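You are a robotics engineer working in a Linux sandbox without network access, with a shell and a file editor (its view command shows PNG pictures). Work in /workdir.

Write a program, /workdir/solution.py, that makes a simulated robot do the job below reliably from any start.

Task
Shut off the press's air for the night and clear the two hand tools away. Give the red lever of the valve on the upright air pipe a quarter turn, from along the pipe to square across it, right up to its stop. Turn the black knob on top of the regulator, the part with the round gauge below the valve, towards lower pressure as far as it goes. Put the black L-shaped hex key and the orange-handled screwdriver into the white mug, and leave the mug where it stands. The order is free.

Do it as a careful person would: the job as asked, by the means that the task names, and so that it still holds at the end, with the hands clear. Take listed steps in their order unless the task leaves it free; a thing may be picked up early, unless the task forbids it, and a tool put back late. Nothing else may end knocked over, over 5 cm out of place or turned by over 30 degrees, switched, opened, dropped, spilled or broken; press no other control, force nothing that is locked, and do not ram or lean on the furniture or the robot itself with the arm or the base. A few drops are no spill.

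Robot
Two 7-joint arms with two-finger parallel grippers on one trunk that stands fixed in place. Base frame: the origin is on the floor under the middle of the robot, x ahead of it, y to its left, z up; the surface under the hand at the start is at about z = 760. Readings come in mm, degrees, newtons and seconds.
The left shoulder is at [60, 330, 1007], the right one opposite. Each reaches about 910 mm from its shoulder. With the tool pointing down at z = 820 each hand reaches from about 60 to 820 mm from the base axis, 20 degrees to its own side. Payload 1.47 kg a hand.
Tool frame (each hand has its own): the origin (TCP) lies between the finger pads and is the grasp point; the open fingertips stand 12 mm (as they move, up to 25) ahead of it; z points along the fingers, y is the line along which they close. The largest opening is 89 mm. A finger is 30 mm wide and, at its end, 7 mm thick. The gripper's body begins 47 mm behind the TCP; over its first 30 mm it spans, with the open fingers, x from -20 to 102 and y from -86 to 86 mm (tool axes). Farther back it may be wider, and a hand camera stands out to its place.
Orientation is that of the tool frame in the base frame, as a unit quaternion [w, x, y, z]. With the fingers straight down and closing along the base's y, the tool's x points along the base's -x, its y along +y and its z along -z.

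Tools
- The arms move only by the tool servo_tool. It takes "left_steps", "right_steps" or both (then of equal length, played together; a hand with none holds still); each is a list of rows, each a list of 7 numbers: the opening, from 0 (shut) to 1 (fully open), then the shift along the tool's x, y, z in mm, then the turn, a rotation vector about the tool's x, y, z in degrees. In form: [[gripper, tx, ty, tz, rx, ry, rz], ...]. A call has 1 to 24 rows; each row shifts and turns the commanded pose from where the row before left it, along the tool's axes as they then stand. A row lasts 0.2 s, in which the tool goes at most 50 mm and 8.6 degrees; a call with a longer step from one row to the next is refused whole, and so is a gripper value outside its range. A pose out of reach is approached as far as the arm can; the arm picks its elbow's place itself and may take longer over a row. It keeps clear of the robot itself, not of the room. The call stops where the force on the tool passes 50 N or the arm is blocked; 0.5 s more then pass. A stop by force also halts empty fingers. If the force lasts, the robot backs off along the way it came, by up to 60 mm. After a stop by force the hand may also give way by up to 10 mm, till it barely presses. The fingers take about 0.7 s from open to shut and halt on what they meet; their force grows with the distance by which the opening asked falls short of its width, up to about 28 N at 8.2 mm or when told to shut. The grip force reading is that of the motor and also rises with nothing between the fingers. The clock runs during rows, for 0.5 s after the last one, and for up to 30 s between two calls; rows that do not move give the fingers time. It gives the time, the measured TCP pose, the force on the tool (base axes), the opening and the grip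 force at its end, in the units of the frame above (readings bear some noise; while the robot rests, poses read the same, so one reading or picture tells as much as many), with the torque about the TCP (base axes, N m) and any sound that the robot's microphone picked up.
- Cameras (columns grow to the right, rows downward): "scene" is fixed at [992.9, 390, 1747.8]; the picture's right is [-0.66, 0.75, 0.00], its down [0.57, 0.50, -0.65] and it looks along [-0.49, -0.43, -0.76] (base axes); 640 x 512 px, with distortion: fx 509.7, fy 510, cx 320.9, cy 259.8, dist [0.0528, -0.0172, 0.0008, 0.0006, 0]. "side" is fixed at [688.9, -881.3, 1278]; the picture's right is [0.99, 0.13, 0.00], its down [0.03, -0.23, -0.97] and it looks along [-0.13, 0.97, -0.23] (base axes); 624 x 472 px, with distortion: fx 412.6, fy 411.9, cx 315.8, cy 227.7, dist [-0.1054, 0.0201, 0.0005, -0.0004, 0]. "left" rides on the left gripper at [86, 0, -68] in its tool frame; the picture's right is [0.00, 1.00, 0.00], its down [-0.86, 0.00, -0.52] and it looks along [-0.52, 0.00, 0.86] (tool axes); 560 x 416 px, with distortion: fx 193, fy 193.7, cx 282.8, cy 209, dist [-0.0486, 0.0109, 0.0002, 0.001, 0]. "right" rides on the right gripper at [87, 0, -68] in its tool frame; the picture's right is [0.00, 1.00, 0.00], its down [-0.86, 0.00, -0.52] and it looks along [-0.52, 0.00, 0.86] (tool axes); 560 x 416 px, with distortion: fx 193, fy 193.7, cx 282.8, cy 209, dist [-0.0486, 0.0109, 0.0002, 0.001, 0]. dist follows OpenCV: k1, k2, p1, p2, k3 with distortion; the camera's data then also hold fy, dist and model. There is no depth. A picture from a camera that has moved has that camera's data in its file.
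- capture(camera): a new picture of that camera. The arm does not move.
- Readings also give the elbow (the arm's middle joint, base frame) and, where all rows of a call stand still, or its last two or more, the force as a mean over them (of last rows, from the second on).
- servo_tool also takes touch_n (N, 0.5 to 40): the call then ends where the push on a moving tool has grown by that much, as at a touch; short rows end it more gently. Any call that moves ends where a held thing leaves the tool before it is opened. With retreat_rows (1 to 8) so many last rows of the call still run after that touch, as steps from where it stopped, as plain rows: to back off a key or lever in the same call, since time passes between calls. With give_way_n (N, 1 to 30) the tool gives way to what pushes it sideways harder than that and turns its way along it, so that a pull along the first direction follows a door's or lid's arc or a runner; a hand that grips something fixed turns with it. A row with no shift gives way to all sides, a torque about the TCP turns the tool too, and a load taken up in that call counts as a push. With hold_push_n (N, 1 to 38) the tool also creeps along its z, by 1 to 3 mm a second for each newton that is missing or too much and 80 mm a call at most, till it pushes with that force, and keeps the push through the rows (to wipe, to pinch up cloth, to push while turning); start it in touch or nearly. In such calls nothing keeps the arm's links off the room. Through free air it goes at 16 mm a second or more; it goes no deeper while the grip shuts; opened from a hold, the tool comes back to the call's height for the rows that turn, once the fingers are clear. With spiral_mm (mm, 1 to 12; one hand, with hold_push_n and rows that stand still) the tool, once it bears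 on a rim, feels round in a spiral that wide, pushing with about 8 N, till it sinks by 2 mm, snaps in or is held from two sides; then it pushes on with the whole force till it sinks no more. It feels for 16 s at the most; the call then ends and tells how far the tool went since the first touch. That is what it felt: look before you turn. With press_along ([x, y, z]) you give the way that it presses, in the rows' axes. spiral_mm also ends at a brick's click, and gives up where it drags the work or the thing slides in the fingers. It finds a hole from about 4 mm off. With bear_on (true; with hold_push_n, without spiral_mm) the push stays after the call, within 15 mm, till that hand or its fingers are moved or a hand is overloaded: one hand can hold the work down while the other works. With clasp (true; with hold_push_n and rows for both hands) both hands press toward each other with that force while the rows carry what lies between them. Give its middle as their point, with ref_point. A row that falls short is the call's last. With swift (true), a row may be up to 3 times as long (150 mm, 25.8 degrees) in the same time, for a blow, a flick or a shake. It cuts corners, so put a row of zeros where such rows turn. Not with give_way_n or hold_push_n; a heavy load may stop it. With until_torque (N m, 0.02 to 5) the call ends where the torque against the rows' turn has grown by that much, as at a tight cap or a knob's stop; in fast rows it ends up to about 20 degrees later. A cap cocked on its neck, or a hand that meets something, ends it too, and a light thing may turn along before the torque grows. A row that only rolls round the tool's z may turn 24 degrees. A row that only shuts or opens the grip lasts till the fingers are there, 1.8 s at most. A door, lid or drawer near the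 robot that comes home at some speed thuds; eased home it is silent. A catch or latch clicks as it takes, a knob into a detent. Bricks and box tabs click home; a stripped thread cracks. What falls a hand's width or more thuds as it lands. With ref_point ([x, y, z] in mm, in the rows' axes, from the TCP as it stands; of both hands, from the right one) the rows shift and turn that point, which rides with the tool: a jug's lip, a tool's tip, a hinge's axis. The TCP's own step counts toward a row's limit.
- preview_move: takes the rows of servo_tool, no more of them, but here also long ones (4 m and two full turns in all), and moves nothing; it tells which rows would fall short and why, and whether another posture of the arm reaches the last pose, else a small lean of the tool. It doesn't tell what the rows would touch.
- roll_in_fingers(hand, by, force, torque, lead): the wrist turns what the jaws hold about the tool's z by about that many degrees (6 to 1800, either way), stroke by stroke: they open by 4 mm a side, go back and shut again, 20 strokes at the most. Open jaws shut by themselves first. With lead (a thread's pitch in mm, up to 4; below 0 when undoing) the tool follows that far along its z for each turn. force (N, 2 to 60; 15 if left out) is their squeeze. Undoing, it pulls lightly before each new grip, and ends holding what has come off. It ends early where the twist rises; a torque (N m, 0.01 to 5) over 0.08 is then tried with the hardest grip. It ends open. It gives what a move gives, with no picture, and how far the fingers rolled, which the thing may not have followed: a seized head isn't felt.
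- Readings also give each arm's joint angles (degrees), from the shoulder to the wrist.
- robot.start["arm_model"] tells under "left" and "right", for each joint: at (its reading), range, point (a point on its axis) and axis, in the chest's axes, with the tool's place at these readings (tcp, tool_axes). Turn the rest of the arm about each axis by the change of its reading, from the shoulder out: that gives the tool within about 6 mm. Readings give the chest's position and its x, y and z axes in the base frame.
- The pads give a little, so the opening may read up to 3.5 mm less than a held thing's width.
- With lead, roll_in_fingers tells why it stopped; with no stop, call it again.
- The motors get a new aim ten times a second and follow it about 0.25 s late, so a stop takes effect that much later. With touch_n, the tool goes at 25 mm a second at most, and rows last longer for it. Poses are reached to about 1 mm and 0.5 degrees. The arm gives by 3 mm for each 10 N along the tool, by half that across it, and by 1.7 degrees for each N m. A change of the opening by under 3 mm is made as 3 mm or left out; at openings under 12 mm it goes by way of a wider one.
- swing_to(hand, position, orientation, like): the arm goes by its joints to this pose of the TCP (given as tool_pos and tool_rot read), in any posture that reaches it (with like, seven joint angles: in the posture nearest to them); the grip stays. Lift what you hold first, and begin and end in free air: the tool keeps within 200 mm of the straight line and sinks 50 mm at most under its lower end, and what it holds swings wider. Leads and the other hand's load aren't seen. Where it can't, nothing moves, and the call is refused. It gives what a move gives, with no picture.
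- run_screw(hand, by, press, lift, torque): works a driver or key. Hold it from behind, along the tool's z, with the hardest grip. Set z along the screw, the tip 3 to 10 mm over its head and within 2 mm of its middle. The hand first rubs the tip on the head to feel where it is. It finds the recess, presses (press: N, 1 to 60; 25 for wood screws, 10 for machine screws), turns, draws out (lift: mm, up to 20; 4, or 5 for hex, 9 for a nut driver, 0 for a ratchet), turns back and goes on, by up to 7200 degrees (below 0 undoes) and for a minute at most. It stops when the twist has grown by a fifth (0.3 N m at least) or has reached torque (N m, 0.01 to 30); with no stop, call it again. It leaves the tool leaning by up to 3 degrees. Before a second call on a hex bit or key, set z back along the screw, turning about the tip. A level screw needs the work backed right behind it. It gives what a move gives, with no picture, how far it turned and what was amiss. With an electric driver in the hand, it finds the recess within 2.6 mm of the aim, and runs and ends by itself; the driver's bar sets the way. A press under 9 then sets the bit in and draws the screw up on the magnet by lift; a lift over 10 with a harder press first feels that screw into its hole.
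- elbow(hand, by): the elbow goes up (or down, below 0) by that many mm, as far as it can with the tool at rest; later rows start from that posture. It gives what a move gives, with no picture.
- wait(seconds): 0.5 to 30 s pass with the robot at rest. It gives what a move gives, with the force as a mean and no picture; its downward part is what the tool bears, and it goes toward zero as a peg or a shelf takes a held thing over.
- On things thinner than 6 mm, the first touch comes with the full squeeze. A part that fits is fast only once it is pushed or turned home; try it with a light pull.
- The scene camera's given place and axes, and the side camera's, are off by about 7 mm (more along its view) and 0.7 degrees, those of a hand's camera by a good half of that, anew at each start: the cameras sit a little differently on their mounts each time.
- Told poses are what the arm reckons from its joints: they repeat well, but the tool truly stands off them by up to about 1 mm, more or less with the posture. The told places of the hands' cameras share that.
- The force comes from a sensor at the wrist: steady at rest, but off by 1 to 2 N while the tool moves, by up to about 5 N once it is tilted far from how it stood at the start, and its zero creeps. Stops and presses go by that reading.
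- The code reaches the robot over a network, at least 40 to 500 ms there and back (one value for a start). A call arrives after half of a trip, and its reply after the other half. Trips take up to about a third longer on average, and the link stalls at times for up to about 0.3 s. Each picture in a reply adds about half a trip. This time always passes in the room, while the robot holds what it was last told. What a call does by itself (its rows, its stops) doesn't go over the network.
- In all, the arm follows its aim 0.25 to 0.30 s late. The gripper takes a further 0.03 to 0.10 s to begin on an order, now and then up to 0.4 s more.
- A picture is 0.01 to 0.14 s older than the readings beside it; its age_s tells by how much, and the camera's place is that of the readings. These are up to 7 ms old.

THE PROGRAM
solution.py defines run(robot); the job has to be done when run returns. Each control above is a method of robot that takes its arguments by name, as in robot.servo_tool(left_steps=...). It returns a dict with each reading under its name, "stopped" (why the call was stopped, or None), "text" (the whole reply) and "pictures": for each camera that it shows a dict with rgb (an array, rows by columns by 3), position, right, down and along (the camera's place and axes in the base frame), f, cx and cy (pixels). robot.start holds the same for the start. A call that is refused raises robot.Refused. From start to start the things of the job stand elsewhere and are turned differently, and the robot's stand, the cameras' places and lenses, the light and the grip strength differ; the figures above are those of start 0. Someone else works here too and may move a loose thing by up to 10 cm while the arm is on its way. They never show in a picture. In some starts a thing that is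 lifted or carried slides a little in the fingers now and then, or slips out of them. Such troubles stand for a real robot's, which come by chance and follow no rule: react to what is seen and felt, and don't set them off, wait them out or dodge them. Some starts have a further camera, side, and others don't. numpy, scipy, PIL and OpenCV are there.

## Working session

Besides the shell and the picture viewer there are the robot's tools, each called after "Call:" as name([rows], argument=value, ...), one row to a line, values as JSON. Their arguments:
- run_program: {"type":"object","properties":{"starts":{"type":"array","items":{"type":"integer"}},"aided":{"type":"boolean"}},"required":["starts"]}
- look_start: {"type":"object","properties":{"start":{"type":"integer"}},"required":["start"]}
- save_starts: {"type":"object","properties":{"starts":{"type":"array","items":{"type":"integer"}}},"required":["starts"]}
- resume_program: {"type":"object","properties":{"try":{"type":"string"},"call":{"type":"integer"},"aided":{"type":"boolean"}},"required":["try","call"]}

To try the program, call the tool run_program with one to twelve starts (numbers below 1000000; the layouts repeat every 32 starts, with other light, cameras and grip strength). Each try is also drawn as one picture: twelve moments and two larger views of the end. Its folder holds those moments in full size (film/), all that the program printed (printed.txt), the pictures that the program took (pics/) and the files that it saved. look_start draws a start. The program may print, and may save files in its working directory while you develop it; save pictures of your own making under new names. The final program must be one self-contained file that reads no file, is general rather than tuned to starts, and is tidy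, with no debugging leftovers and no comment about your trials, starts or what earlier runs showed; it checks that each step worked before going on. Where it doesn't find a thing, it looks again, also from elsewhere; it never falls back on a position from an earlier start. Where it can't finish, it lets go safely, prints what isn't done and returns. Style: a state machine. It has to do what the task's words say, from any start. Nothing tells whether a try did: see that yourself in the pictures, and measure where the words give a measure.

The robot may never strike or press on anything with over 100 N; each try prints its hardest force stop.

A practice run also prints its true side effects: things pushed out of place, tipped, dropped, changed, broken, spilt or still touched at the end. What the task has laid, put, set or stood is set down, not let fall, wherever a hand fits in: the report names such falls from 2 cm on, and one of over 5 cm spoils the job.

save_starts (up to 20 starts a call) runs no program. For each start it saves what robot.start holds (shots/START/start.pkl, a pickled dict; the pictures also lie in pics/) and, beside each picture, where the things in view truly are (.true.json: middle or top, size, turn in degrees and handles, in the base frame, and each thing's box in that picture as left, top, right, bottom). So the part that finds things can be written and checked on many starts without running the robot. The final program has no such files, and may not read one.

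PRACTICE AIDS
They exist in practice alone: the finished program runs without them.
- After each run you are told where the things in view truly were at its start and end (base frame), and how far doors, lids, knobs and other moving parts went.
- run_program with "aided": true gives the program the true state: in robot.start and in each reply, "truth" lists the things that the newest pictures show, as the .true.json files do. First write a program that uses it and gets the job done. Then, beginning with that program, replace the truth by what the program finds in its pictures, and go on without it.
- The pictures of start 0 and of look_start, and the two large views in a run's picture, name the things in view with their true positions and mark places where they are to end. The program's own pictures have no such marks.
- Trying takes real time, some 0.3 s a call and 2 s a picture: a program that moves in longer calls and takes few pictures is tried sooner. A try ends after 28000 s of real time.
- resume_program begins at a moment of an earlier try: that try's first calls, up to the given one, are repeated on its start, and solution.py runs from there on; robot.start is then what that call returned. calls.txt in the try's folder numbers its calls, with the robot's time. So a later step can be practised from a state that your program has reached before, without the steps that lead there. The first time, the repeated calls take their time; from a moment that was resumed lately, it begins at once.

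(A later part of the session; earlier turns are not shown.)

```bash
cd /workdir; wc -l src/*.py; cat mk.sh; cat src/a_head.py src/j_job.py
```

```text
  104 src/a_head.py
  127 src/b_arm.py
  150 src/c_world.py
  179 src/d_plan.py
  253 src/e_ways.py
  133 src/f_body.py
  203 src/g_sight.py
  133 src/h_find.py
  170 src/i_eyes.py
  331 src/j_job.py
 1783 total
#!/bin/bash
cd /workdir
if [ "$1" = dev ]; then cat src/*.py aided/z_log.py > solution.py; else cat src/*.py > solution.py; fi
python -m py_compile solution.py && wc -l solution.py
"""Shut off the press's air and put the hex key and the screwdriver into the mug.

Lengths are in mm and angles in degrees, in the base frame unless said otherwise.
A pose is a pair (point, rotation matrix).
"""
import itertools
from collections import Counter
from dataclasses import dataclass, field, replace

import cv2
import numpy as np
from scipy import ndimage, optimize
from scipy.spatial.transform import Rotation

X, Y, Z = np.eye(3)
HANDS = ("left", "right")
BENCH = 760.0            # height of the bench top
WIDEST = 89.0            # largest opening of the fingers

# The air fitting, in its own frame: origin on the floor under the pipe, x from the
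# lever towards the pipe, y away from the regulator.
PIVOT = np.array([-29.0, 0.0, 1125.0])
SLEEVE = (32.0, 101.0)   # the lever's red sleeve, from the pivot
SLEEVE_HALF = (4.0, 9.0)
KNOB = np.array([0.0, -95.0, 956.0])
KNOB_RADIUS, KNOB_HEIGHT = 16.5, 30.0
DIAL = np.array([-42.0, -95.0, 931.0])
DIAL_RADIUS = 21.5
NEEDLE_AT_ZERO = 134.0   # from straight up, towards y
BENCH_FRONT, BENCH_SIDE = -635.0, 153.0

MUG_INNER, MUG_OUTER = 36.0, 39.5
MUG_FLOOR, MUG_RIM = BENCH + 8, BENCH + 95


class Setback(Exception):
    """A step did not work out; the state machine decides what to try next."""


# ---------------------------------------------------------------- geometry

def unit(v):
    v = np.asarray(v, float)
    return v / np.maximum(np.linalg.norm(v, axis=-1, keepdims=True), 1e-12)


def turn(axis, degrees):
    return Rotation.from_rotvec(unit(axis) * np.radians(degrees)).as_matrix()


def heading(degrees):
    angle = np.radians(degrees)
    return np.stack([np.cos(angle), np.sin(angle), np.zeros_like(angle)], -1)


def bearing(v):
    return np.degrees(np.arctan2(v[1], v[0]))


def span(a, b):
    """The distance between points, seen from above."""
    return np.linalg.norm(a[..., :2] - b[..., :2], axis=-1)


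def wrap(degrees):
    return (degrees + 180) % 360 - 180


def axes(z, x):
    """The rotation with this z axis, and its x axis as near to x as can be."""
    z = unit(z)
    x = unit(x - z * (x @ z))
    return np.column_stack([x, np.cross(z, x), z])


def aimed(yaw, pitch):
    """The tool pointing towards yaw and down by pitch, with its camera on top."""
    return turn(Z, yaw) @ turn(Y, pitch) @ axes(X, Z)


def rotvec(R):
    return Rotation.from_matrix(R).as_rotvec()


def into(pose, points):
    return (np.asarray(points, float) - pose[0]) @ pose[1]


def out_of(pose, points):
    return np.asarray(points, float) @ pose[1].T + pose[0]


def shifted(pose, by):
    return pose[0] + by, pose[1]


def backed(pose, by):
    return shifted(pose, -by * pose[1][:, 2])


def chain(first, last, count):
    return np.linspace(np.array(first, float), np.array(last, float), count)




# ---------------------------------------------------------------- the job

@dataclass
class Step:
    """A planned piece of work."""
    state: object                # the state that carries it out
    work: object                 # makes the work for a hand from what is known
    part: HandTool = None        # what is taken, and how
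    route: Route = None


@dataclass
class Retreat:
    """How a hand that is at work gets away if that work fails."""
    hand: str
    opening: float
    way_back: tuple = ()         # the poses by which what it holds is set down again


class Job:
    """The state machine: each state is a method that gives the next state, or None at the end."""
    GOALS = {"knob": "the knob is not at its stop", "valve": "the valve's lever is not at its stop",
             KEY.name: "the hex key is not in the mug", DRIVER.name: "the screwdriver is not in the mug"}
    TRIES = {"knob": 4, "valve": 5, KEY.name: 24, DRIVER.name: 14}
    MOST_SETBACKS = 40

    def __init__(self, robot):
        self.world = World()
        self.planner = Planner(robot.start, self.world)
        self.body = Body(robot, self.planner)
        self.eyes = Eyes(robot, self.body, self.world)
        self.turned = set()
        self.tries, self.setbacks, self.fetched = Counter(), Counter(), Counter()
        self.goal = self.step = self.retreat = None

    def run(self):
        state = self.locate
        while state:
            try:
                state = state()
            except Setback as setback:
                print(f"Setback in '{state.__name__}': {setback}.")
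                self.setbacks[self.goal] += 1
                state = self.recover

    def open_goals(self):
        return [goal for goal in self.GOALS if goal not in self.turned and goal not in self.world.in_mug]

    # ------------------------------------------------------------ states that look and decide

    def locate(self):
        return self.survey if self.eyes.locate_fitting() else self.finish

    def survey(self):
        self.eyes.survey()
        return self.choose

    def choose(self):
        """Plan the next step of the first goal that is open and has tries left.

        The knob comes first, while the gauge still follows it, and the key needs the screwdriver as a prop.
        """
        self.goal = next((goal for goal in self.open_goals() if self.tries[goal] < self.TRIES[goal]), None)
        if self.goal is None:
            return self.finish
        self.tries[self.goal] += 1
        self.planner.whim = np.clip(0.5 * self.setbacks[self.goal] - 0.5, 0, 1.5)
        for step in self.steps(self.goal):
            step.route = step.route or self.body.best_route(step.work)
            if step.route:
                self.step = step
                return self.approach
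        self.tries[self.goal] += self.TRIES[self.goal] // 5
        return self.survey

    def steps(self, goal):
        """The steps that lead towards a goal, best first."""
        world = self.world
        if goal == "knob":
            yield Step(self.turn_knob, lambda hand: knob_work(world.fitting))
        elif goal == "valve":
            yield Step(self.push_lever, lambda hand: lever_work(world.fitting, world.lever))
        elif world.mug is None or goal not in world.on_bench:
            return
        elif goal == DRIVER.name:
            yield self.stowing(DRIVER)
            yield from self.fetching(DRIVER)
        elif slope(world.on_bench[goal]) >= PROPPED:
            yield self.stowing(RAISED_KEY)
            yield from self.fetching(KEY, DRIVER)
        elif DRIVER.name in world.on_bench:
            within_reach = self.body.best_route(pinch_work(world.on_bench[goal]))
            if within_reach:
                yield from self.propping()
            if self.fetched.total() > 6:
                yield self.stowing(KEY)
            yield from self.fetching(DRIVER, KEY) if within_reach else self.fetching(KEY, DRIVER)
            yield self.stowing(KEY)
        elif DRIVER.name in world.in_mug or self.tries[goal] > 8:
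            yield self.stowing(KEY)
            yield from self.fetching(KEY)

    def stowing(self, part):
        return Step(self.stow, lambda hand: pick_work(part, self.world.on_bench[part.name], self.world), part)

    def fetching(self, *tools):
        """Ways to bring a tool to a handier place; the one that has been fetched least often comes first."""
        for tool, lift in itertools.product(sorted(tools, key=lambda tool: self.fetched[tool.name]), (1, 45)):
            if tool.name in self.world.on_bench:
                yield Step(self.fetch, lambda hand, tool=tool, lift=lift: fetch_work(
                    tool, self.world, self.planner.arms[hand].shoulder, lift), KEY if tool is KEY else SHAFT)

    def propping(self):
        """Ways to lean the key on the screwdriver's shaft so that the fingers can then reach round it."""
        world = self.world
        for lift in (1, 24):
            steps = [Step(self.prop, lambda hand, which=which, lift=lift: prop_work(world, which, lift), KEY)
                     for which in LEANINGS]
            for step in steps:
                step.route = self.body.best_route(step.work)
            for step in sorted((step for step in steps if step.route), key=lambda step: step.route.cost):
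                flat, world.on_bench[KEY.name] = world.on_bench[KEY.name], step.route.option.detail
                can_follow = self.body.best_route(self.stowing(RAISED_KEY).work)
                world.on_bench[KEY.name] = flat
                if can_follow:
                    yield step

    def approach(self):
        """Stand off, look at the work from there, and plan it afresh."""
        step, world = self.step, self.world
        hand = step.route.hand
        self.body.begin(step.route, WIDEST)
        if step.part is None:
            angle = self.eyes.pointer(hand, LEVER_OUTLINE, PIVOT)
            if self.goal == "valve" and angle is None:
                raise Setback("the lever can't be made out")
            if self.goal == "valve":
                world.lever = float(np.clip(angle, 0, 88))
        else:
            before = load_of(step.part, world.on_bench[step.part.name])
            if not self.see_tools(hand, step.part.name):
                raise Setback(f"the {step.part.name} is not where it was")
            if np.abs(load_of(step.part, world.on_bench[step.part.name]) - before).max() > 10:
                return self.choose
        step.route = self.body.route_from_here(hand, step.work(hand))
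        return step.state if step.route else self.choose

    def see_tools(self, hand, needed):
        """Look at the tools on the bench from where the hand is; tells whether the needed one was found."""
        view = self.eyes.view(hand)
        return needed in [name for name in (DRIVER.name, KEY.name)
                          if name in self.world.on_bench and self.eyes.confirm(name, view)]

    # ------------------------------------------------------------ states that work

    def turn_knob(self):
        """Turn the knob anticlockwise, stroke by stroke, to its stop; then read the gauge.

        A grip that is off centre may bind late in a stroke, so the stop is sure only when a fresh grip meets it at once.
        """
        body, hand, option = self.body, self.step.route.hand, self.step.route.option
        (stand_off, first, middle, last), (stroke, ahead) = option.poses, option.detail
        self.reach_in(hand, KNOB_OPENING, stand_off, first, 45)
        up, rows = Z @ first[1], int(np.ceil(stroke / 3))
        torque = 0.3 + 0.15 * min(self.setbacks["knob"], 2)
        stops = went = total = 0
        while stops < (2 if went < 15 else 6):
            if abs(body.grip(hand, 0) - 2 * KNOB_RADIUS) > 5:
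                raise Setback("the fingers did not close on the knob")
            if total > 720:
                raise Setback("the knob does not come to a stop")
            before, body.aim[hand] = body.pose(hand)[1], last
            stopped = body.servo(hand, [(0, 0, 0, *(up * stroke / rows))] * rows,
                                 ref_point=[0, 0, ahead], until_torque=torque)
            went = np.degrees(rotvec(body.pose(hand)[1] @ before.T)[2])
            total, stops = total + max(went, 3), stops + 1 if stopped else 0
            if stopped:
                body.servo(hand, [(0, 0, 0, *(up * 3))] * 2, ref_point=[0, 0, ahead])
                body.aim[hand] = body.pose(hand)
            body.grip(hand, KNOB_OPENING)
            body.go(hand, *([middle, first] if went > stroke / 2 else [first]))
        self.leave(hand, stand_off)
        if total < 30 and not self.setbacks["knob"]:
            raise Setback("the knob hardly turns")
        needle = self.eyes.pointer(hand, NEEDLE_OUTLINE, DIAL)
        if needle is not None and abs(wrap(needle - NEEDLE_AT_ZERO)) > 12:
            raise Setback("the gauge still shows pressure")
        self.turned.add("knob")
        return self.choose

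    def push_lever(self):
        """Push the lever round with the shut fingers till it goes no farther; then look at it."""
        body, world, hand, option = self.body, self.world, self.step.route.hand, self.step.route.option
        push = option.detail
        self.reach_in(hand, 0, *option.poses[:2], 25)
        lag = np.zeros(3)
        for _ in range(30):
            before = world.lever
            goal = before + (12 if 8 < before < 76 else 5.5)
            R = lever_pose(world.fitting, goal)[1]
            stopped = body.follow(hand, [shifted(push.pose(goal)[0], R @ lag)], 25)
            world.lever = push.angle(body.pose(hand)[0])
            lag = (body.aim[hand][0] - body.pose(hand)[0]) @ R
            if stopped or world.lever > 100 or (world.lever > 80 and world.lever - before < 1.5):
                break
        eased = shifted(body.pose(hand), -7 * R[:, 1])
        self.leave(hand, eased, backed(eased, 90))
        angle = self.eyes.pointer(hand, LEVER_OUTLINE, PIVOT)
        if angle is None or angle < 87:
            raise Setback("the lever is not seen square across the pipe")
        world.lever = 90.0
        self.turned.add("valve")
        return self.choose

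    def fetch(self):
        """Bring a tool to a handier place."""
        self.fetched[self.step.part.name] += 1
        return self.choose if self.slide() else self.survey

    def prop(self):
        """Lay the key's long arm on the screwdriver's shaft, and look whether it lies there."""
        if not self.slide():
            return self.survey
        if slope(self.world.on_bench[KEY.name]) < PROPPED:
            raise Setback("the hex key does not lie on the shaft")
        return self.choose

    def stow(self):
        """Take a tool, stand it in the mug, and look whether it is there."""
        body, hand, part = self.body, self.step.route.hand, self.step.part
        stand_off, grip, lifted, over, inside, away = self.step.route.option.poses
        self.take(hand, part, stand_off, grip)
        self.carry(hand, [lifted], 20)
        self.retreat.way_back = (lifted, shifted(grip, 25 * Z), grip)
        self.carry(hand, [over], 25)
        if self.eyes.mug_has_moved():
            raise Setback("the mug is not where it was")
        self.retreat.way_back = (over, *self.retreat.way_back)
        body.follow(hand, [inside], touch_n=3)
        if body.width(hand) > 2 and np.linalg.norm(body.pose(hand)[0] - inside[0]) > 20:
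            raise Setback(f"the {part.name} met something on its way into the mug")
        self.retreat.way_back = ()
        body.grip(hand, part.release)
        self.leave(hand, away, pace=20)
        self.world.in_mug[part.name] = (np.zeros(3), (MUG_RIM - MUG_FLOOR) * Z)
        if not self.eyes.look_into_mug() or part.name not in self.world.in_mug:
            raise Setback(f"the {part.name} is not seen in the mug")
        del self.world.on_bench[part.name]
        return self.choose

    def recover(self):
        """Set down what is held, let go and back off."""
        body, retreat, self.retreat = self.body, self.retreat, None
        if retreat:
            hand = retreat.hand
            if retreat.way_back and body.width(hand) > 2:
                body.follow(hand, retreat.way_back[:-1], 20) or body.follow(hand, retreat.way_back[-1:], touch_n=4)
            body.grip(hand, retreat.opening)
            body.follow(hand, [backed(body.pose(hand), 80)], 20)
        if self.setbacks.total() >= self.MOST_SETBACKS:
            return self.finish
        if self.world.fitting is None:
            return self.locate
        return self.choose if self.goal in ("knob", "valve") else self.survey

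    def finish(self):
        for hand in HANDS:
            try:
                self.body.park(hand)
            except Setback as setback:
                print(f"The {hand} arm stays where it is: {setback}.")
        left = [self.GOALS[goal] for goal in self.open_goals()]
        print(f"Not done: {'; '.join(left)}." if left else "Done.")

    # ------------------------------------------------------------ moves that the states share

    def reach_in(self, hand, opening, stand_off, goal, feel):
        """Go in to the goal, feeling the way over the last part."""
        self.body.grip(hand, opening)
        self.retreat = Retreat(hand, opening)
        self.body.go(hand, stand_off, backed(goal, feel))
        self.body.follow(hand, [goal], touch_n=5)
        if np.linalg.norm(self.body.pose(hand)[0] - goal[0]) > 6:
            raise Setback("the fingers met something on their way in")

    def take(self, hand, part, stand_off, grip):
        """Close the fingers on a tool; round a thin one they first feel for the bench.

        They bear on it to get low enough round the flat key, and by as much as the lower one rises in closing.
        """
        body = self.body
        if part.tip_clearance:
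            self.reach_in(hand, part.opening, stand_off, grip, 36)
        else:
            self.reach_in(hand, part.opening, stand_off, shifted(grip, 4 * Z), 32)
            body.follow(hand, [shifted(grip, -4 * Z)], 3, touch_n=4)
            press = 4.5 if part is KEY else part.opening / 2 * abs(grip[1][2, 1])
            body.follow(hand, [shifted(body.aim[hand], -press * Z)], 4)
        if not 0.7 * part.thickness < body.grip(hand, 0) < 1.3 * part.thickness + 3:
            raise Setback(f"the fingers did not close on the {part.name}")

    def slide(self):
        """Pinch a tool, take it low over the bench and let it go; tells whether it is then seen there."""
        body, hand, part = self.body, self.step.route.hand, self.step.part
        stand_off, grip, *way, away = self.step.route.option.poses
        self.take(hand, part, stand_off, grip)
        rise = (body.pose(hand)[0] - grip[0]) * Z
        try:
            self.carry(hand, [shifted(pose, rise) for pose in way], 14)
        finally:
            self.eyes.last_states[part.name][:2] += (body.pose(hand)[0] - grip[0])[:2]
        body.grip(hand, part.release)
        self.leave(hand, away)
        return self.see_tools(hand, part.name)

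    def carry(self, hand, poses, pace):
        stopped = self.body.follow(hand, poses, pace)
        if self.body.width(hand) < 2:
            raise Setback(f"the {self.step.part.name} slipped out of the fingers")
        if stopped:
            raise Setback(f"the {self.step.part.name} was stopped on its way ({stopped})")

    def leave(self, hand, *poses, pace=36.0):
        self.body.go(hand, *poses, pace=pace)
        self.retreat = None


def run(robot):
    Job(robot).run()
```

```bash
cd /workdir; cat src/f_body.py; cat aided/z_log.py; cat dev/brief.sh
```

```text
# ---------------------------------------------------------------- moving

def other(hand):
    return HANDS[hand == "left"]


class Body:
    """The robot's moves and readings."""

    def __init__(self, robot, planner):
        self.robot, self.planner, self.reading = robot, planner, robot.start
        self.aim = {hand: self.pose(hand) for hand in HANDS}
        self.asked = {hand: self.width(hand) for hand in HANDS}

    def pose(self, hand):
        w, x, y, z = self.reading[f"{hand}_tool_rot"]
        return np.array(self.reading[f"{hand}_tool_pos"], float), Rotation.from_quat([x, y, z, w]).as_matrix()

    def joints(self, hand):
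        return np.array(self.reading[f"{hand}_joint angles"], float)

    def width(self, hand):
        return self.reading[f"{hand}_width"]

    def force(self, hand):
        return np.array(self.reading[f"{hand}_ft_force"], float)

    def servo(self, hand, steps, **stops):
        """Play rows of shifts and turns; gives the reason why they were stopped, or None."""
        opening = float(np.clip(self.asked[hand] / WIDEST, 0, 1))
        rows = [[opening, *map(float, step)] for step in steps]
        try:
            self.reading = self.robot.servo_tool(**{f"{hand}_steps": rows}, **stops)
        except self.robot.Refused as refusal:
            raise Setback(f"a move was refused ({refusal})") from refusal
        if self.reading["stopped"]:
            self.aim[hand] = self.pose(hand)
        return self.reading["stopped"]

    def follow(self, hand, poses, pace=36.0, **stops):
        """Go straight from pose to pose, by pace mm a row at most; gives the reason of a stop, or None."""
        steps, (point, R) = [], self.aim[hand]
        for goal in poses:
            shift, spin = goal[0] - point, rotvec(R.T @ goal[1])
            count = int(np.ceil(max(1, np.linalg.norm(shift) / pace, np.degrees(np.linalg.norm(spin)) * 5 / pace)))
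            for _ in range(count):
                step = [*(shift @ R / count), *np.degrees(spin / count)]
                point, R = point + shift / count, R @ Rotation.from_rotvec(spin / count).as_matrix()
                steps.append((step, (point, R)))
        for first in range(0, len(steps), 24):
            part = steps[first:first + 24]
            self.aim[hand] = part[-1][1]
            stopped = self.servo(hand, [step for step, _ in part], **stops)
            if stopped:
                return stopped
        return None

    def go(self, hand, *poses, pace=36.0):
        """A move through free air, which has to arrive; what it misses by is made good once."""
        for way, tolerance in ((poses, 2.5), (poses[-1:], 7.0)):
            stopped = self.follow(hand, way, pace)
            if stopped:
                raise Setback(f"the {hand} hand was stopped on its way ({stopped})")
            point, R = self.pose(hand)
            if max(np.linalg.norm(point - way[-1][0]), 120 * np.linalg.norm(rotvec(R.T @ way[-1][1]))) < tolerance:
                return
            self.aim[hand] = point, R
        raise Setback(f"the {hand} hand fell short")

    def grip(self, hand, width):
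        """Set the fingers' opening; gives the opening that they come to."""
        if abs(width - self.asked[hand]) > 0.5 or abs(width - self.width(hand)) > 3:
            self.asked[hand] = width
            self.servo(hand, [np.zeros(6)])
        return self.width(hand)

    def swing(self, hand, goal):
        """Go by the joints to a posture, in short hops along a path that keeps clear of the room."""
        arm = self.planner.arms[hand]
        for _ in range(4):
            if arm.apart(self.joints(hand), goal) < 2:
                return
            path = self.planner.swing_path(hand, self.joints(hand), goal, self.width(hand), self.joints(other(hand)))
            if path and all(self.hop(hand, q) for q in self.hops(arm, self.joints(hand), path)):
                return
        raise Setback(f"the {hand} arm found no way to swing")

    def hops(self, arm, first, path):
        """Cut a path into short hops in which neither the tool dips nor a joint sinks much more than the tool."""
        for last in path:
            tcp, _, places, _, _ = arm.forward(chain(first, last, 9))
            dip = tcp[[0, -1], 2].min() - tcp[:, 2].min()
            sinking = (places[0, :, 2] - places[-1, :, 2]).max() - max(0, tcp[0, 2] - tcp[-1, 2])
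            if np.abs(last - first).max() > 50 or dip > 20 or sinking > 45:
                yield from self.hops(arm, first, [(first + last) / 2, last])
            else:
                yield last
            first = last

    def hop(self, hand, q):
        """One swing, or rows along the same path if it is refused; tells whether the arm came to that posture."""
        arm = self.planner.arms[hand]
        point, R = arm.pose(q)
        x, y, z, w = Rotation.from_matrix(R).as_quat().tolist()
        try:
            self.reading = self.robot.swing_to(hand=hand, position=point.tolist(), orientation=[w, x, y, z],
                                               like=q.tolist())
            self.aim[hand] = self.pose(hand) if self.reading["stopped"] else (point, R)
        except self.robot.Refused:
            self.follow(hand, [arm.pose(between) for between in chain(self.joints(hand), q, 7)[1:]])
        if self.reading["stopped"]:
            raise Setback(f"the {hand} arm was stopped in a swing ({self.reading['stopped']})")
        return arm.apart(self.joints(hand), q) < 60

    def park(self, hand):
        arm = self.planner.arms[hand]
        if arm.apart(self.joints(hand), arm.parked) > 60:
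            self.swing(hand, arm.parked)

    def best_route(self, work):
        """The cheapest route of either hand, with the other one parked; work may depend on the hand."""
        routes = [self.planner.plan(hand, work(hand) if callable(work) else work, self.joints(hand),
                                    self.planner.arms[other(hand)].parked) for hand in HANDS]
        return min(filter(None, routes), key=lambda route: route.cost, default=None)

    def begin(self, route, width):
        """Bring the route's hand to its first pose, and the other one out of the way."""
        self.park(other(route.hand))
        self.swing(route.hand, route.joints[0])
        self.grip(route.hand, width)

    def route_from_here(self, hand, work):
        return self.planner.plan(hand, work, self.joints(hand), self.joints(other(hand)), from_here=True)


# ---------------------------------------------------------------- development log (not in the final program)
import pickle, time as _time
np.set_printoptions(suppress=True)


def _true_states(T):
    out = {}
    if 'hex key' in T:
        k = T['hex key']; off = np.array(k['centre']) - k['handles'][0]; side = heading(k['yaw'] + 90)
        fl = off @ side < 0; c = np.array(k['centre']) - 15.3 * side * (-1 if fl else 1)
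        sl = np.degrees(np.arcsin(np.clip((k['foot_top_z'][1] - k['foot_top_z'][0] - 5) / 95, 0, 1)))
        out[KEY.name] = (c[0], c[1], k['yaw'], sl)
    if 'cross screwdriver' in T:
        d = T['cross screwdriver']; out[DRIVER.name] = (d['centre'][0], d['centre'][1], d['yaw'] + 180, -4.2)
    if 'mug' in T:
        m = T['mug']; out['mug'] = (*(np.array(m['centre']) - 18.5 * heading(m['yaw']))[:2], m['yaw'], 0)
    if 'red air valve' in T:
        v = T['red air valve']; ax = -unit(v['axis']); p = np.array(v['pivot']) + 29 * ax
        out['fitting'] = (p[0], p[1], bearing(ax), 0)
    return out


class _Spy:
    def __init__(self, robot):
        self.robot, self.start, self.Refused = robot, robot.start, robot.Refused
        self.T = {t['name']: t for t in robot.start.get('truth', [])}
        self.seen, self.n, self.last, self.tag, self.calls = {}, 0, robot.start, 'start', 0
        self.watch(robot.start)

    def watch(self, r):
        for t in r.get('truth', []):
            self.T[t['name']] = t
            if t['name'] in ('hex key', 'cross screwdriver', 'mug') and np.abs(np.array(t['centre']) - self.seen.get(t['name'], np.zeros(3))).max() > 3:
                self.seen[t['name']] = np.array(t['centre']); print('        true', t['name'], t['centre'], t['yaw'], t['tilt'])

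    def __getattr__(self, name):
        def call(**k):
            try:
                r = getattr(self.robot, name)(**k)
            except self.Refused as e:
                print('     REFUSED', name, str(e)[:200]); raise
            self.calls += 1
            if name == 'capture':
                self.n += 1
                rd = {a: v for a, v in self.last.items() if a not in ('pictures', 'text', 'truth')}
                self.watch(r)
                pickle.dump((r['pictures'][k['camera']], rd, dict(self.T), [t['name'] for t in r.get('truth', [])]), open(f'{self.n:02d}_{self.tag}.pkl', 'wb'))
                print(f'   picture {self.n:02d}', k['camera'])
                return r
            self.last = r
            if name == 'servo_tool':
                h = 'left' if 'left_steps' in k else 'right'
                if r['stopped'] or self.tag in ('stow', 'fetch', 'prop', 'recover', 'push_lever') or self.tag == 'turn_knob' and 'until_torque' in k:
                    print(f"     #{self.calls} t={r['time_s']:.0f} {h[0]} n{len(k[h + '_steps'])}", r[h + '_tool_pos'], 'F', r[h + '_ft_force'], 'w', r[h + '_width'], r[h + '_torque'] if self.tag == 'turn_knob' else '', (r['stopped'] or '')[:75], r.get('sound') or '')
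            elif r['stopped']:
                print('     STOPPED', name, r['stopped'])
            self.watch(r)
            return r
        return call


def run(robot):
    spy = _Spy(robot)
    job = Job(spy)
    began = _time.process_time()

    def err(name, pose):
        t = _true_states(spy.T).get(name)
        mine = np.array([*pose[0][:2], bearing(pose[1][:, 0]), slope(pose)])
        return f'{mine.round(1)}' + ('' if t is None else f' err {np.r_[mine[:2] - t[:2], wrap(mine[2:] - t[2:])].round(1)}')

    def spied(fn, show):
        def inner(*a, **k):
            r = fn(*a, **k); show(r, *a); return r
        inner.__name__ = fn.__name__
        return inner
    g = globals()
    for name in FINDERS:
        FINDERS[name] = spied(FINDERS[name], lambda r, *a, name=name: print(f'   find {name} {r[1]:.2f}', None if r[0] is None else r[0][[0, 1, 3]].round()))
    for name in ('find_fitting', 'find_pointer', 'orange_in_mug', 'streak_in_mug', 'camera_offset', 'bared_bench'):
        g[name] = spied(g[name], lambda r, *a, name=name: print('  ', name, [None if x is None else np.round(x, 2).tolist() for x in (r if isinstance(r, tuple) else [r])]))
    w = job.world
    job.eyes.note = spied(job.eyes.note, lambda r, name, *a: print('   noted', name, err(name, w.mug if name == 'mug' else w.on_bench[name])))
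    job.eyes.note_fitting = spied(job.eyes.note_fitting, lambda r, *a: w.lever < 3 and print('   fitting', err('fitting', w.fitting)))

    def entering(fn):
        def inner():
            spy.tag = fn.__name__
            st = job.step
            more = f'{job.goal} {st.state.__name__} {st.part and st.part.name} {st.route.hand} n{len(st.route.option.poses)} cost {st.route.cost:.1f}' if fn.__name__ in ('approach', 'fetch', 'prop', 'stow', 'turn_knob', 'push_lever') else ''
            print(f"#{spy.calls} t={spy.last['time_s']:.0f} cpu={_time.process_time() - began:.0f} {fn.__name__.upper()} {more}")
            return fn()
        inner.__name__ = fn.__name__
        return inner
    for name in ('locate', 'survey', 'choose', 'approach', 'turn_knob', 'push_lever', 'fetch', 'prop', 'stow', 'recover', 'finish'):
        setattr(job, name, entering(getattr(job, name)))
    job.run()
    print(' ' * 3000)
#!/bin/bash
for d in /workdir/runs/$1*; do echo "== $(basename $d): $(grep -c 'picture' $d/printed.txt) pictures; $(grep -E '^#.*(SLIDE|FETCH|PROP|STOW|TURN_KNOB|PUSH_LEVER|SURVEY)' $d/printed.txt | awk '{printf "%s ", $4}' | sed 's/TURN_KNOB/K/g; s/PUSH_LEVER/V/g; s/SURVEY/?/g; s/SLIDE/sl/g; s/FETCH/f/g; s/PROP/p/g; s/STOW/ST/g')"; grep -E 'Setback|REFUSED|STOPPED|Not done|Traceback|Error|stays' $d/printed.txt | cut -c1-200; done
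```

```bash
cd /workdir; cat src/c_world.py src/d_plan.py
```

```text
# ---------------------------------------------------------------- things and obstacles

@dataclass
class HandTool:
    """A tool's shape in its own frame; x runs towards the end that goes into the mug first."""
    name: str
    balls: np.ndarray        # centre and radius of balls that wrap it
    height: float            # of its origin over the bench as it lies
    droop: float             # of its x axis as it lies
    foot: np.ndarray         # middle of the end that goes in first
    thickness: float         # where it is held
    opening: float           # of the fingers before they take it
    release: float           # of the fingers to let it go
    tip_clearance: float     # of the fingers over the bench as they take it


KEY = HandTool("hex key", np.vstack([chain((-45, 0, 0, 2.8), (45, 0, 0, 2.8), 13),
                                     chain((45, 8, 0, 2.8), (45, 31, 0, 2.8), 4)]),
               2.5, 0.0, np.array([47.5, 8.0, 0.0]), 5.0, 24.0, 13.0, 0.0)
DRIVER = HandTool("screwdriver", np.vstack([chain((86, 0, 0, 17), (53, 0, 0, 16.5), 4),
                                            chain((38, 0, 0, 15), (9, 0, 0, 12), 3),
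                                            chain((-8, 0, 0, 3), (-99, 0, 0, 3), 10)]),
                  11.0, -4.2, np.array([102.0, 0.0, 0.0]), 25.0, 44.0, 42.0, 1.5)
SHAFT = replace(DRIVER, thickness=6.0, opening=26.0, release=26.0, tip_clearance=0.0)
RAISED_KEY = replace(KEY, opening=20.0, tip_clearance=3.0)
TOOLS = {tool.name: tool for tool in (KEY, DRIVER)}
PROPPED = 6.0                        # the least slope of a key that the fingers can reach round
KEY_BEND, KEY_PROP = 45.0, -8.0      # along the key: its short arm, and where it is laid on the screwdriver's shaft


def lying(tool, x, y, yaw, flipped=False):
    return np.array([x, y, BENCH + tool.height]), turn(Z, yaw) @ turn(Y, tool.droop) @ turn(X, 180 * flipped)


def tilted(key, degrees):
    """The key with its long arm raised about the short one."""
    bend, R = out_of(key, KEY_BEND * X), turn(np.cross(Z, key[1][:, 0]), degrees) @ key[1]
    return bend - KEY_BEND * R[:, 0], R


def crossing(key, driver):
    """How far along the key and along the screwdriver their axes cross, seen from above."""
    lines = np.column_stack([key[1][:2, 0], -driver[1][:2, 0]])
    return np.linalg.lstsq(lines, (driver[0] - key[0])[:2], rcond=None)[0]


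def propped_slope(driver, along_key, along_driver):
    """The slope of a key whose long arm lies on the screwdriver's shaft."""
    rise = out_of(driver, along_driver * X)[2] + 5.5 - BENCH - KEY.height
    return np.degrees(np.arcsin(rise / (KEY_BEND - along_key)))


def load_of(tool, pose):
    return np.column_stack([out_of(pose, tool.balls[:, :3]), tool.balls[:, 3]])


def slope(key):
    return np.degrees(np.arcsin(-key[1][2, 0]))


def standing(x, y, yaw):
    return np.array([x, y, 0.0]), turn(Z, yaw)


def box(pose, low, high):
    middle, half = (np.array(high) + low) / 2, (np.array(high) - low) / 2

    def distance(points):
        over = np.abs(into(pose, points) - middle) - half
        return np.linalg.norm(np.maximum(over, 0), axis=-1) + np.minimum(over.max(-1), 0)
    return distance


def tube(centre, outer, bottom, top, inner=None):
    inner = -outer if inner is None else inner

    def distance(points):
        radius = np.hypot(points[..., 0] - centre[0], points[..., 1] - centre[1])
        aside = np.maximum(radius - outer, inner - radius)
        beyond = np.maximum(points[..., 2] - top, bottom - points[..., 2])
        return np.hypot(np.maximum(aside, 0), np.maximum(beyond, 0)) + np.minimum(np.maximum(aside, beyond), 0)
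    return distance


def heap(centres, radii):
    def distance(points):
        square = (points ** 2).sum(-1)[..., None] - 2 * points @ centres.T + (centres ** 2).sum(-1)
        return (np.sqrt(np.maximum(square, 0)) - radii).min(-1)
    return distance


def lever_pose(fitting, angle):
    """The lever's frame: origin at the pivot, z along the lever."""
    return out_of(fitting, PIVOT), fitting[1] @ turn(-X, angle)


def fixed_equipment(fitting):
    """The air fitting and the equipment that it serves, by name."""
    def at(x, y):
        return out_of(fitting, (x, y, 0))
    bends = [(0, -125, 933), (-5, -175, 922), (-12, -200, 880), (-22, -220, 835), (-32, -250, 810), (-35, -300, 805)]
    hose = np.vstack([chain(a, b, 5) for a, b in zip(bends, bends[1:])])
    return [("pipe", tube(at(0, 0), 12.5, 920, 3000)),
            ("pipe", tube(at(0, 0), 20, 1088, 1160)),
            ("pipe", box(fitting, (-13, -75, 920), (13, 0, 946))),
            ("stand", box(fitting, (-33, -33, BENCH), (33, 33, BENCH + 7))),
            ("stand", box(fitting, (10, -20, BENCH), (24, 20, 1055))),
            ("stand", box(fitting, (-18, -21, 975), (24, 21, 995))),
            ("regulator", box(fitting, (-44, -118, 908), (23, -72, KNOB[2]))),
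            ("regulator", tube(at(*KNOB[:2]), 18, 835, 910)),
            ("knob", tube(at(*KNOB[:2]), KNOB_RADIUS, KNOB[2], KNOB[2] + KNOB_HEIGHT)),
            ("hose", heap(out_of(fitting, hose), 6.0)),
            ("press", box(fitting, (-72, -1400, 798), (15, -299, 836))),
            ("press", box(fitting, (-85, -1400, BENCH), (60, -375, 836))),
            ("press", box(fitting, (-65, -1400, BENCH), (15, -465, 885))),
            ("rods", box(fitting, (-245, -1100, BENCH), (-70, -376, 800))),
            ("rods", box(fitting, (-372, -1100, BENCH), (-245, -432, 800)))]


@dataclass
class World:
    """What has been seen so far."""
    fitting: tuple = None
    lever: float = 0.0
    mug: tuple = None                                # x towards its handle
    on_bench: dict = field(default_factory=dict)     # a tool's name: its pose
    in_mug: dict = field(default_factory=dict)       # a tool's name: where its foot and its top are from the mug's axis

    def obstacles(self):
        robot = standing(0, 0, 0)
        found = [("bench", lambda points: points[..., 2] - BENCH),
                 ("robot", tube((-30, 0), 55, 0, 1600)),
                 ("robot", box(robot, (-130, -170, 1470), (70, 170, 1700))),
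                 ("robot", tube((60, 330), 62, 0, 1060)), ("robot", tube((60, -330), 62, 0, 1060))]
        if self.fitting is None:
            found.append(("unseen", lambda points: 640 - points[..., 0]))
        else:
            found += fixed_equipment(self.fitting)
            found.append(("lever", box(lever_pose(self.fitting, self.lever), (-4, -9, -12), (4, 9, SLEEVE[1]))))
        if self.mug is None:
            found.append(("unseen", lambda points: points[..., 2] - MUG_RIM - 30))
        else:
            found.append(("mug", tube(self.mug[0], MUG_OUTER, BENCH, MUG_RIM, MUG_INNER)))
            found.append(("mug", box(self.mug, (MUG_OUTER, -14, BENCH + 20), (78, 14, MUG_RIM - 8))))
            if DRIVER.name in self.in_mug:
                found.append(("mug", tube(self.mug[0], 85, MUG_RIM, MUG_RIM + 115)))
        for name, pose in self.on_bench.items():
            balls = load_of(TOOLS[name], pose)
            found.append((name, heap(balls[:, :3], balls[:, 3] + 5)))
        return found
# ---------------------------------------------------------------- planning

@dataclass
class Option:
    """One way to do a piece of work: the tool's poses, joined by straight moves."""
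    poses: list
    cost: float = 0.0
    load: np.ndarray = None      # balls of what is carried, in the tool's frame
    detail: object = None


@dataclass
class Leg:
    """What holds on the way to a pose."""
    width: float                 # of the fingers
    touches: tuple = ()          # what the fingers and their load may touch
    loaded: bool = False
    slack: float = 0.0           # taken off the usual clearances


@dataclass
class Work:
    """Options that share their legs."""
    options: list
    legs: list
    hardest: int = 0             # the pose that is hardest to reach


@dataclass
class Route:
    hand: str
    option: Option
    joints: np.ndarray           # the posture at each pose
    cost: float


class Planner:
    LINK_GAP, PALM_GAP, FINGER_GAP, SWING_GAP = 16.0, 7.0, 3.0, 22.0

    def __init__(self, start, world):
        self.arms = {hand: Arm(start, hand) for hand in HANDS}
        self.world = world
        self.whim = 0.0          # random cost given to each option, so that a failed way is not tried for ever
        self.rng = np.random.default_rng(1)

    def surroundings(self, hand, other_joints):
        other = self.arms[HANDS[hand == "left"]]
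        in_tool = np.vstack([PALM_BALLS[-11:], (0, 55, -35, 40), (0, -55, -35, 40), (0, 0, -5, 40)])
        centres = other.balls(np.array([other_joints], float), in_tool[:, :3])[0]
        radii = np.r_[LINK_BALLS[:, 4], in_tool[:, 3]] + 15
        return self.world.obstacles() + [("other arm", heap(centres, radii))]

    def room(self, hand, q, width, obstacles, touches=(), load=None, gap=None):
        """For each posture, by how much the nearest part keeps more than its clearance."""
        parts = [PALM_BALLS, finger_balls(width), np.zeros((0, 4)) if load is None else load]
        in_tool = np.vstack(parts)
        centres = self.arms[hand].balls(q, in_tool[:, :3])
        gaps = np.repeat([self.LINK_GAP, self.PALM_GAP, self.FINGER_GAP, self.FINGER_GAP],
                         [len(LINK_BALLS)] + [len(part) for part in parts])
        radii = np.r_[LINK_BALLS[:, 4], in_tool[:, 3]] + (gaps if gap is None else gap)
        least = np.full(len(q), np.inf)
        for name, distance in obstacles:
            some = slice(UPPER_ARM if name == "robot" else 0,
                         len(LINK_BALLS) + len(PALM_BALLS) if name in touches else None)
            least = np.minimum(least, (distance(centres[:, some]) - radii[some]).min(1))
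        return least

    def trace(self, arm, q, first, last):
        """The postures that straight moves lead through, and which of the moves can be made."""
        shift = last[0] - first[0]
        spin = rotvec(first[1].transpose(0, 2, 1) @ last[1])
        count = int(np.ceil(max(1, np.linalg.norm(shift, axis=1).max() / 22,
                                np.degrees(np.linalg.norm(spin, axis=1).max()) / 8)))
        postures, fine = [q], np.ones(len(q), bool)
        for part in np.arange(1, count + 1) / count:
            q, missing = arm.settle(q, first[0] + part * shift,
                                    first[1] @ Rotation.from_rotvec(part * spin).as_matrix(), 3, 1e-4)
            fine &= (missing < 1) & arm.easy(q) & (np.abs(q - postures[-1]).max(1) < 28)
            postures.append(q)
        return np.stack(postures, 1), fine

    def routes(self, hand, work, joints, from_here, tries):
        """The options that the arm can follow, cheapest first, with the postures of each leg."""
        arm, count = self.arms[hand], len(work.legs)
        points = np.reshape([[pose[0] for pose in option.poses] for option in work.options], (-1, count, 3))
        turns = np.reshape([[pose[1] for pose in option.poses] for option in work.options], (-1, count, 3, 3))
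        which = np.flatnonzero(arm.reaches(points, turns).all(1))
        if not len(which):
            return
        if from_here:
            q = np.tile(joints, (len(which), 1))
            order = [(k - 1, k) for k in range(count)]
            tcp, R = arm.pose(joints)
            points = np.concatenate([points, np.broadcast_to(tcp, (len(points), 1, 3))], 1)
            turns = np.concatenate([turns, np.broadcast_to(R, (len(points), 1, 3, 3))], 1)
            reached, legs = {-1: q}, {}
        else:
            which = np.repeat(which, tries)
            goal = points[which, work.hardest], turns[which, work.hardest]
            q, _ = arm.settle(arm.guesses(goal[0], self.rng), *goal, 22, 2e-2)
            q, missing = arm.settle(q, *goal, 8, 1e-4)
            fine = (missing < 0.5) & arm.easy(q)
            which, reached, legs = which[fine], {work.hardest: q[fine]}, {}
            order = [(k + 1, k) for k in range(work.hardest - 1, -1, -1)]
            order += [(k - 1, k) for k in range(work.hardest + 1, count)]
        for a, b in order:
            if not len(which):
                return
            leg, fine = self.trace(arm, reached[a], (points[which, a], turns[which, a]),
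                                   (points[which, b], turns[which, b]))
            reached[b], legs[max(a, b)] = leg[:, -1], leg
            which = which[fine]
            reached, legs = ({k: q[fine] for k, q in kept.items()} for kept in (reached, legs))
        if not len(which):
            return
        postures = np.stack([reached[k] for k in range(count)], 1)
        elbow = arm.forward(postures[:, work.hardest])[2][:, 3]
        cost = (np.array([option.cost + self.whim * self.rng.random() for option in work.options])[which]
                + sum(np.abs(np.diff(leg, axis=1)).max(2).sum(1) for leg in legs.values()) / 100
                + np.abs(postures[:, 0] - joints).max(1) / 150
                + np.maximum(0, 1250 - elbow[:, 2]) / 150
                + np.maximum(0, np.abs(postures[..., ::2]).max((1, 2)) - 120) / 30
                + np.maximum(0, 45 - postures[..., 3].min(1)) / 15)
        for i in np.argsort(cost):
            yield Route(hand, work.options[which[i]], postures[i], cost[i]), {k: leg[i] for k, leg in legs.items()}

    def plan(self, hand, work, joints, other_joints, from_here=False, tries=6, patience=1500):
        """The cheapest route that keeps clear of everything, or None."""
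        obstacles = self.surroundings(hand, other_joints)
        best, cleared = None, 0
        for route, paths in itertools.islice(self.routes(hand, work, joints, from_here, tries), patience):
            if best and (route.cost > best.cost or cleared > 12):
                break
            least = np.inf
            if not from_here:
                least = self.room(hand, route.joints[:1], work.legs[0].width, obstacles, gap=self.SWING_GAP)[0]
            for k in sorted(paths, key=lambda k: abs(k - work.hardest)):
                if least < 0:
                    break
                leg = work.legs[k]
                load = route.option.load if leg.loaded else None
                least = min(least, self.room(hand, paths[k], leg.width, obstacles, leg.touches, load).min() + leg.slack)
            if least >= 0:
                cleared += 1
                route.cost += max(0, 8 - least) / 8
                if best is None or route.cost < best.cost:
                    best = route
        return best

    def swing_path(self, hand, first, last, width, other_joints):
        """Postures to swing through from the first to the last, or None."""
        arm, obstacles = self.arms[hand], self.surroundings(hand, other_joints)
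        least = min(0, self.room(hand, np.array([first, last]), width, obstacles, gap=self.SWING_GAP).min()) - 1

        def clear(a, b):
            q = chain(a, b, int(np.abs(b - a).max() / 3) + 2)
            return all(self.room(hand, part, width, obstacles, gap=self.SWING_GAP).min() >= least
                       for part in (q[::6], q))

        if clear(first, last):
            return [last]
        vias = np.vstack([(first + last) / 2 + self.rng.normal(0, 22, (60, 7)),
                          first + self.rng.normal(0, 20, (50, 7)), last + self.rng.normal(0, 20, (50, 7)),
                          arm.parked + self.rng.normal(0, 30, (40, 7))])
        vias = vias[arm.easy(vias) & (self.room(hand, vias, width, obstacles, gap=2 * self.SWING_GAP) > 0)]
        vias = sorted(vias, key=lambda q: np.linalg.norm(q - first) + np.linalg.norm(q - last))
        leaving, arriving = [], []
        for via in vias:
            leaves, arrives = clear(first, via), clear(via, last)
            if leaves and arrives:
                return [via, last]
            leaving += [via] * leaves
            arriving += [via] * arrives
        for a, b in itertools.product(leaving[:12], arriving[:12]):
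            if clear(a, b):
                return [a, b, last]
        return None
```

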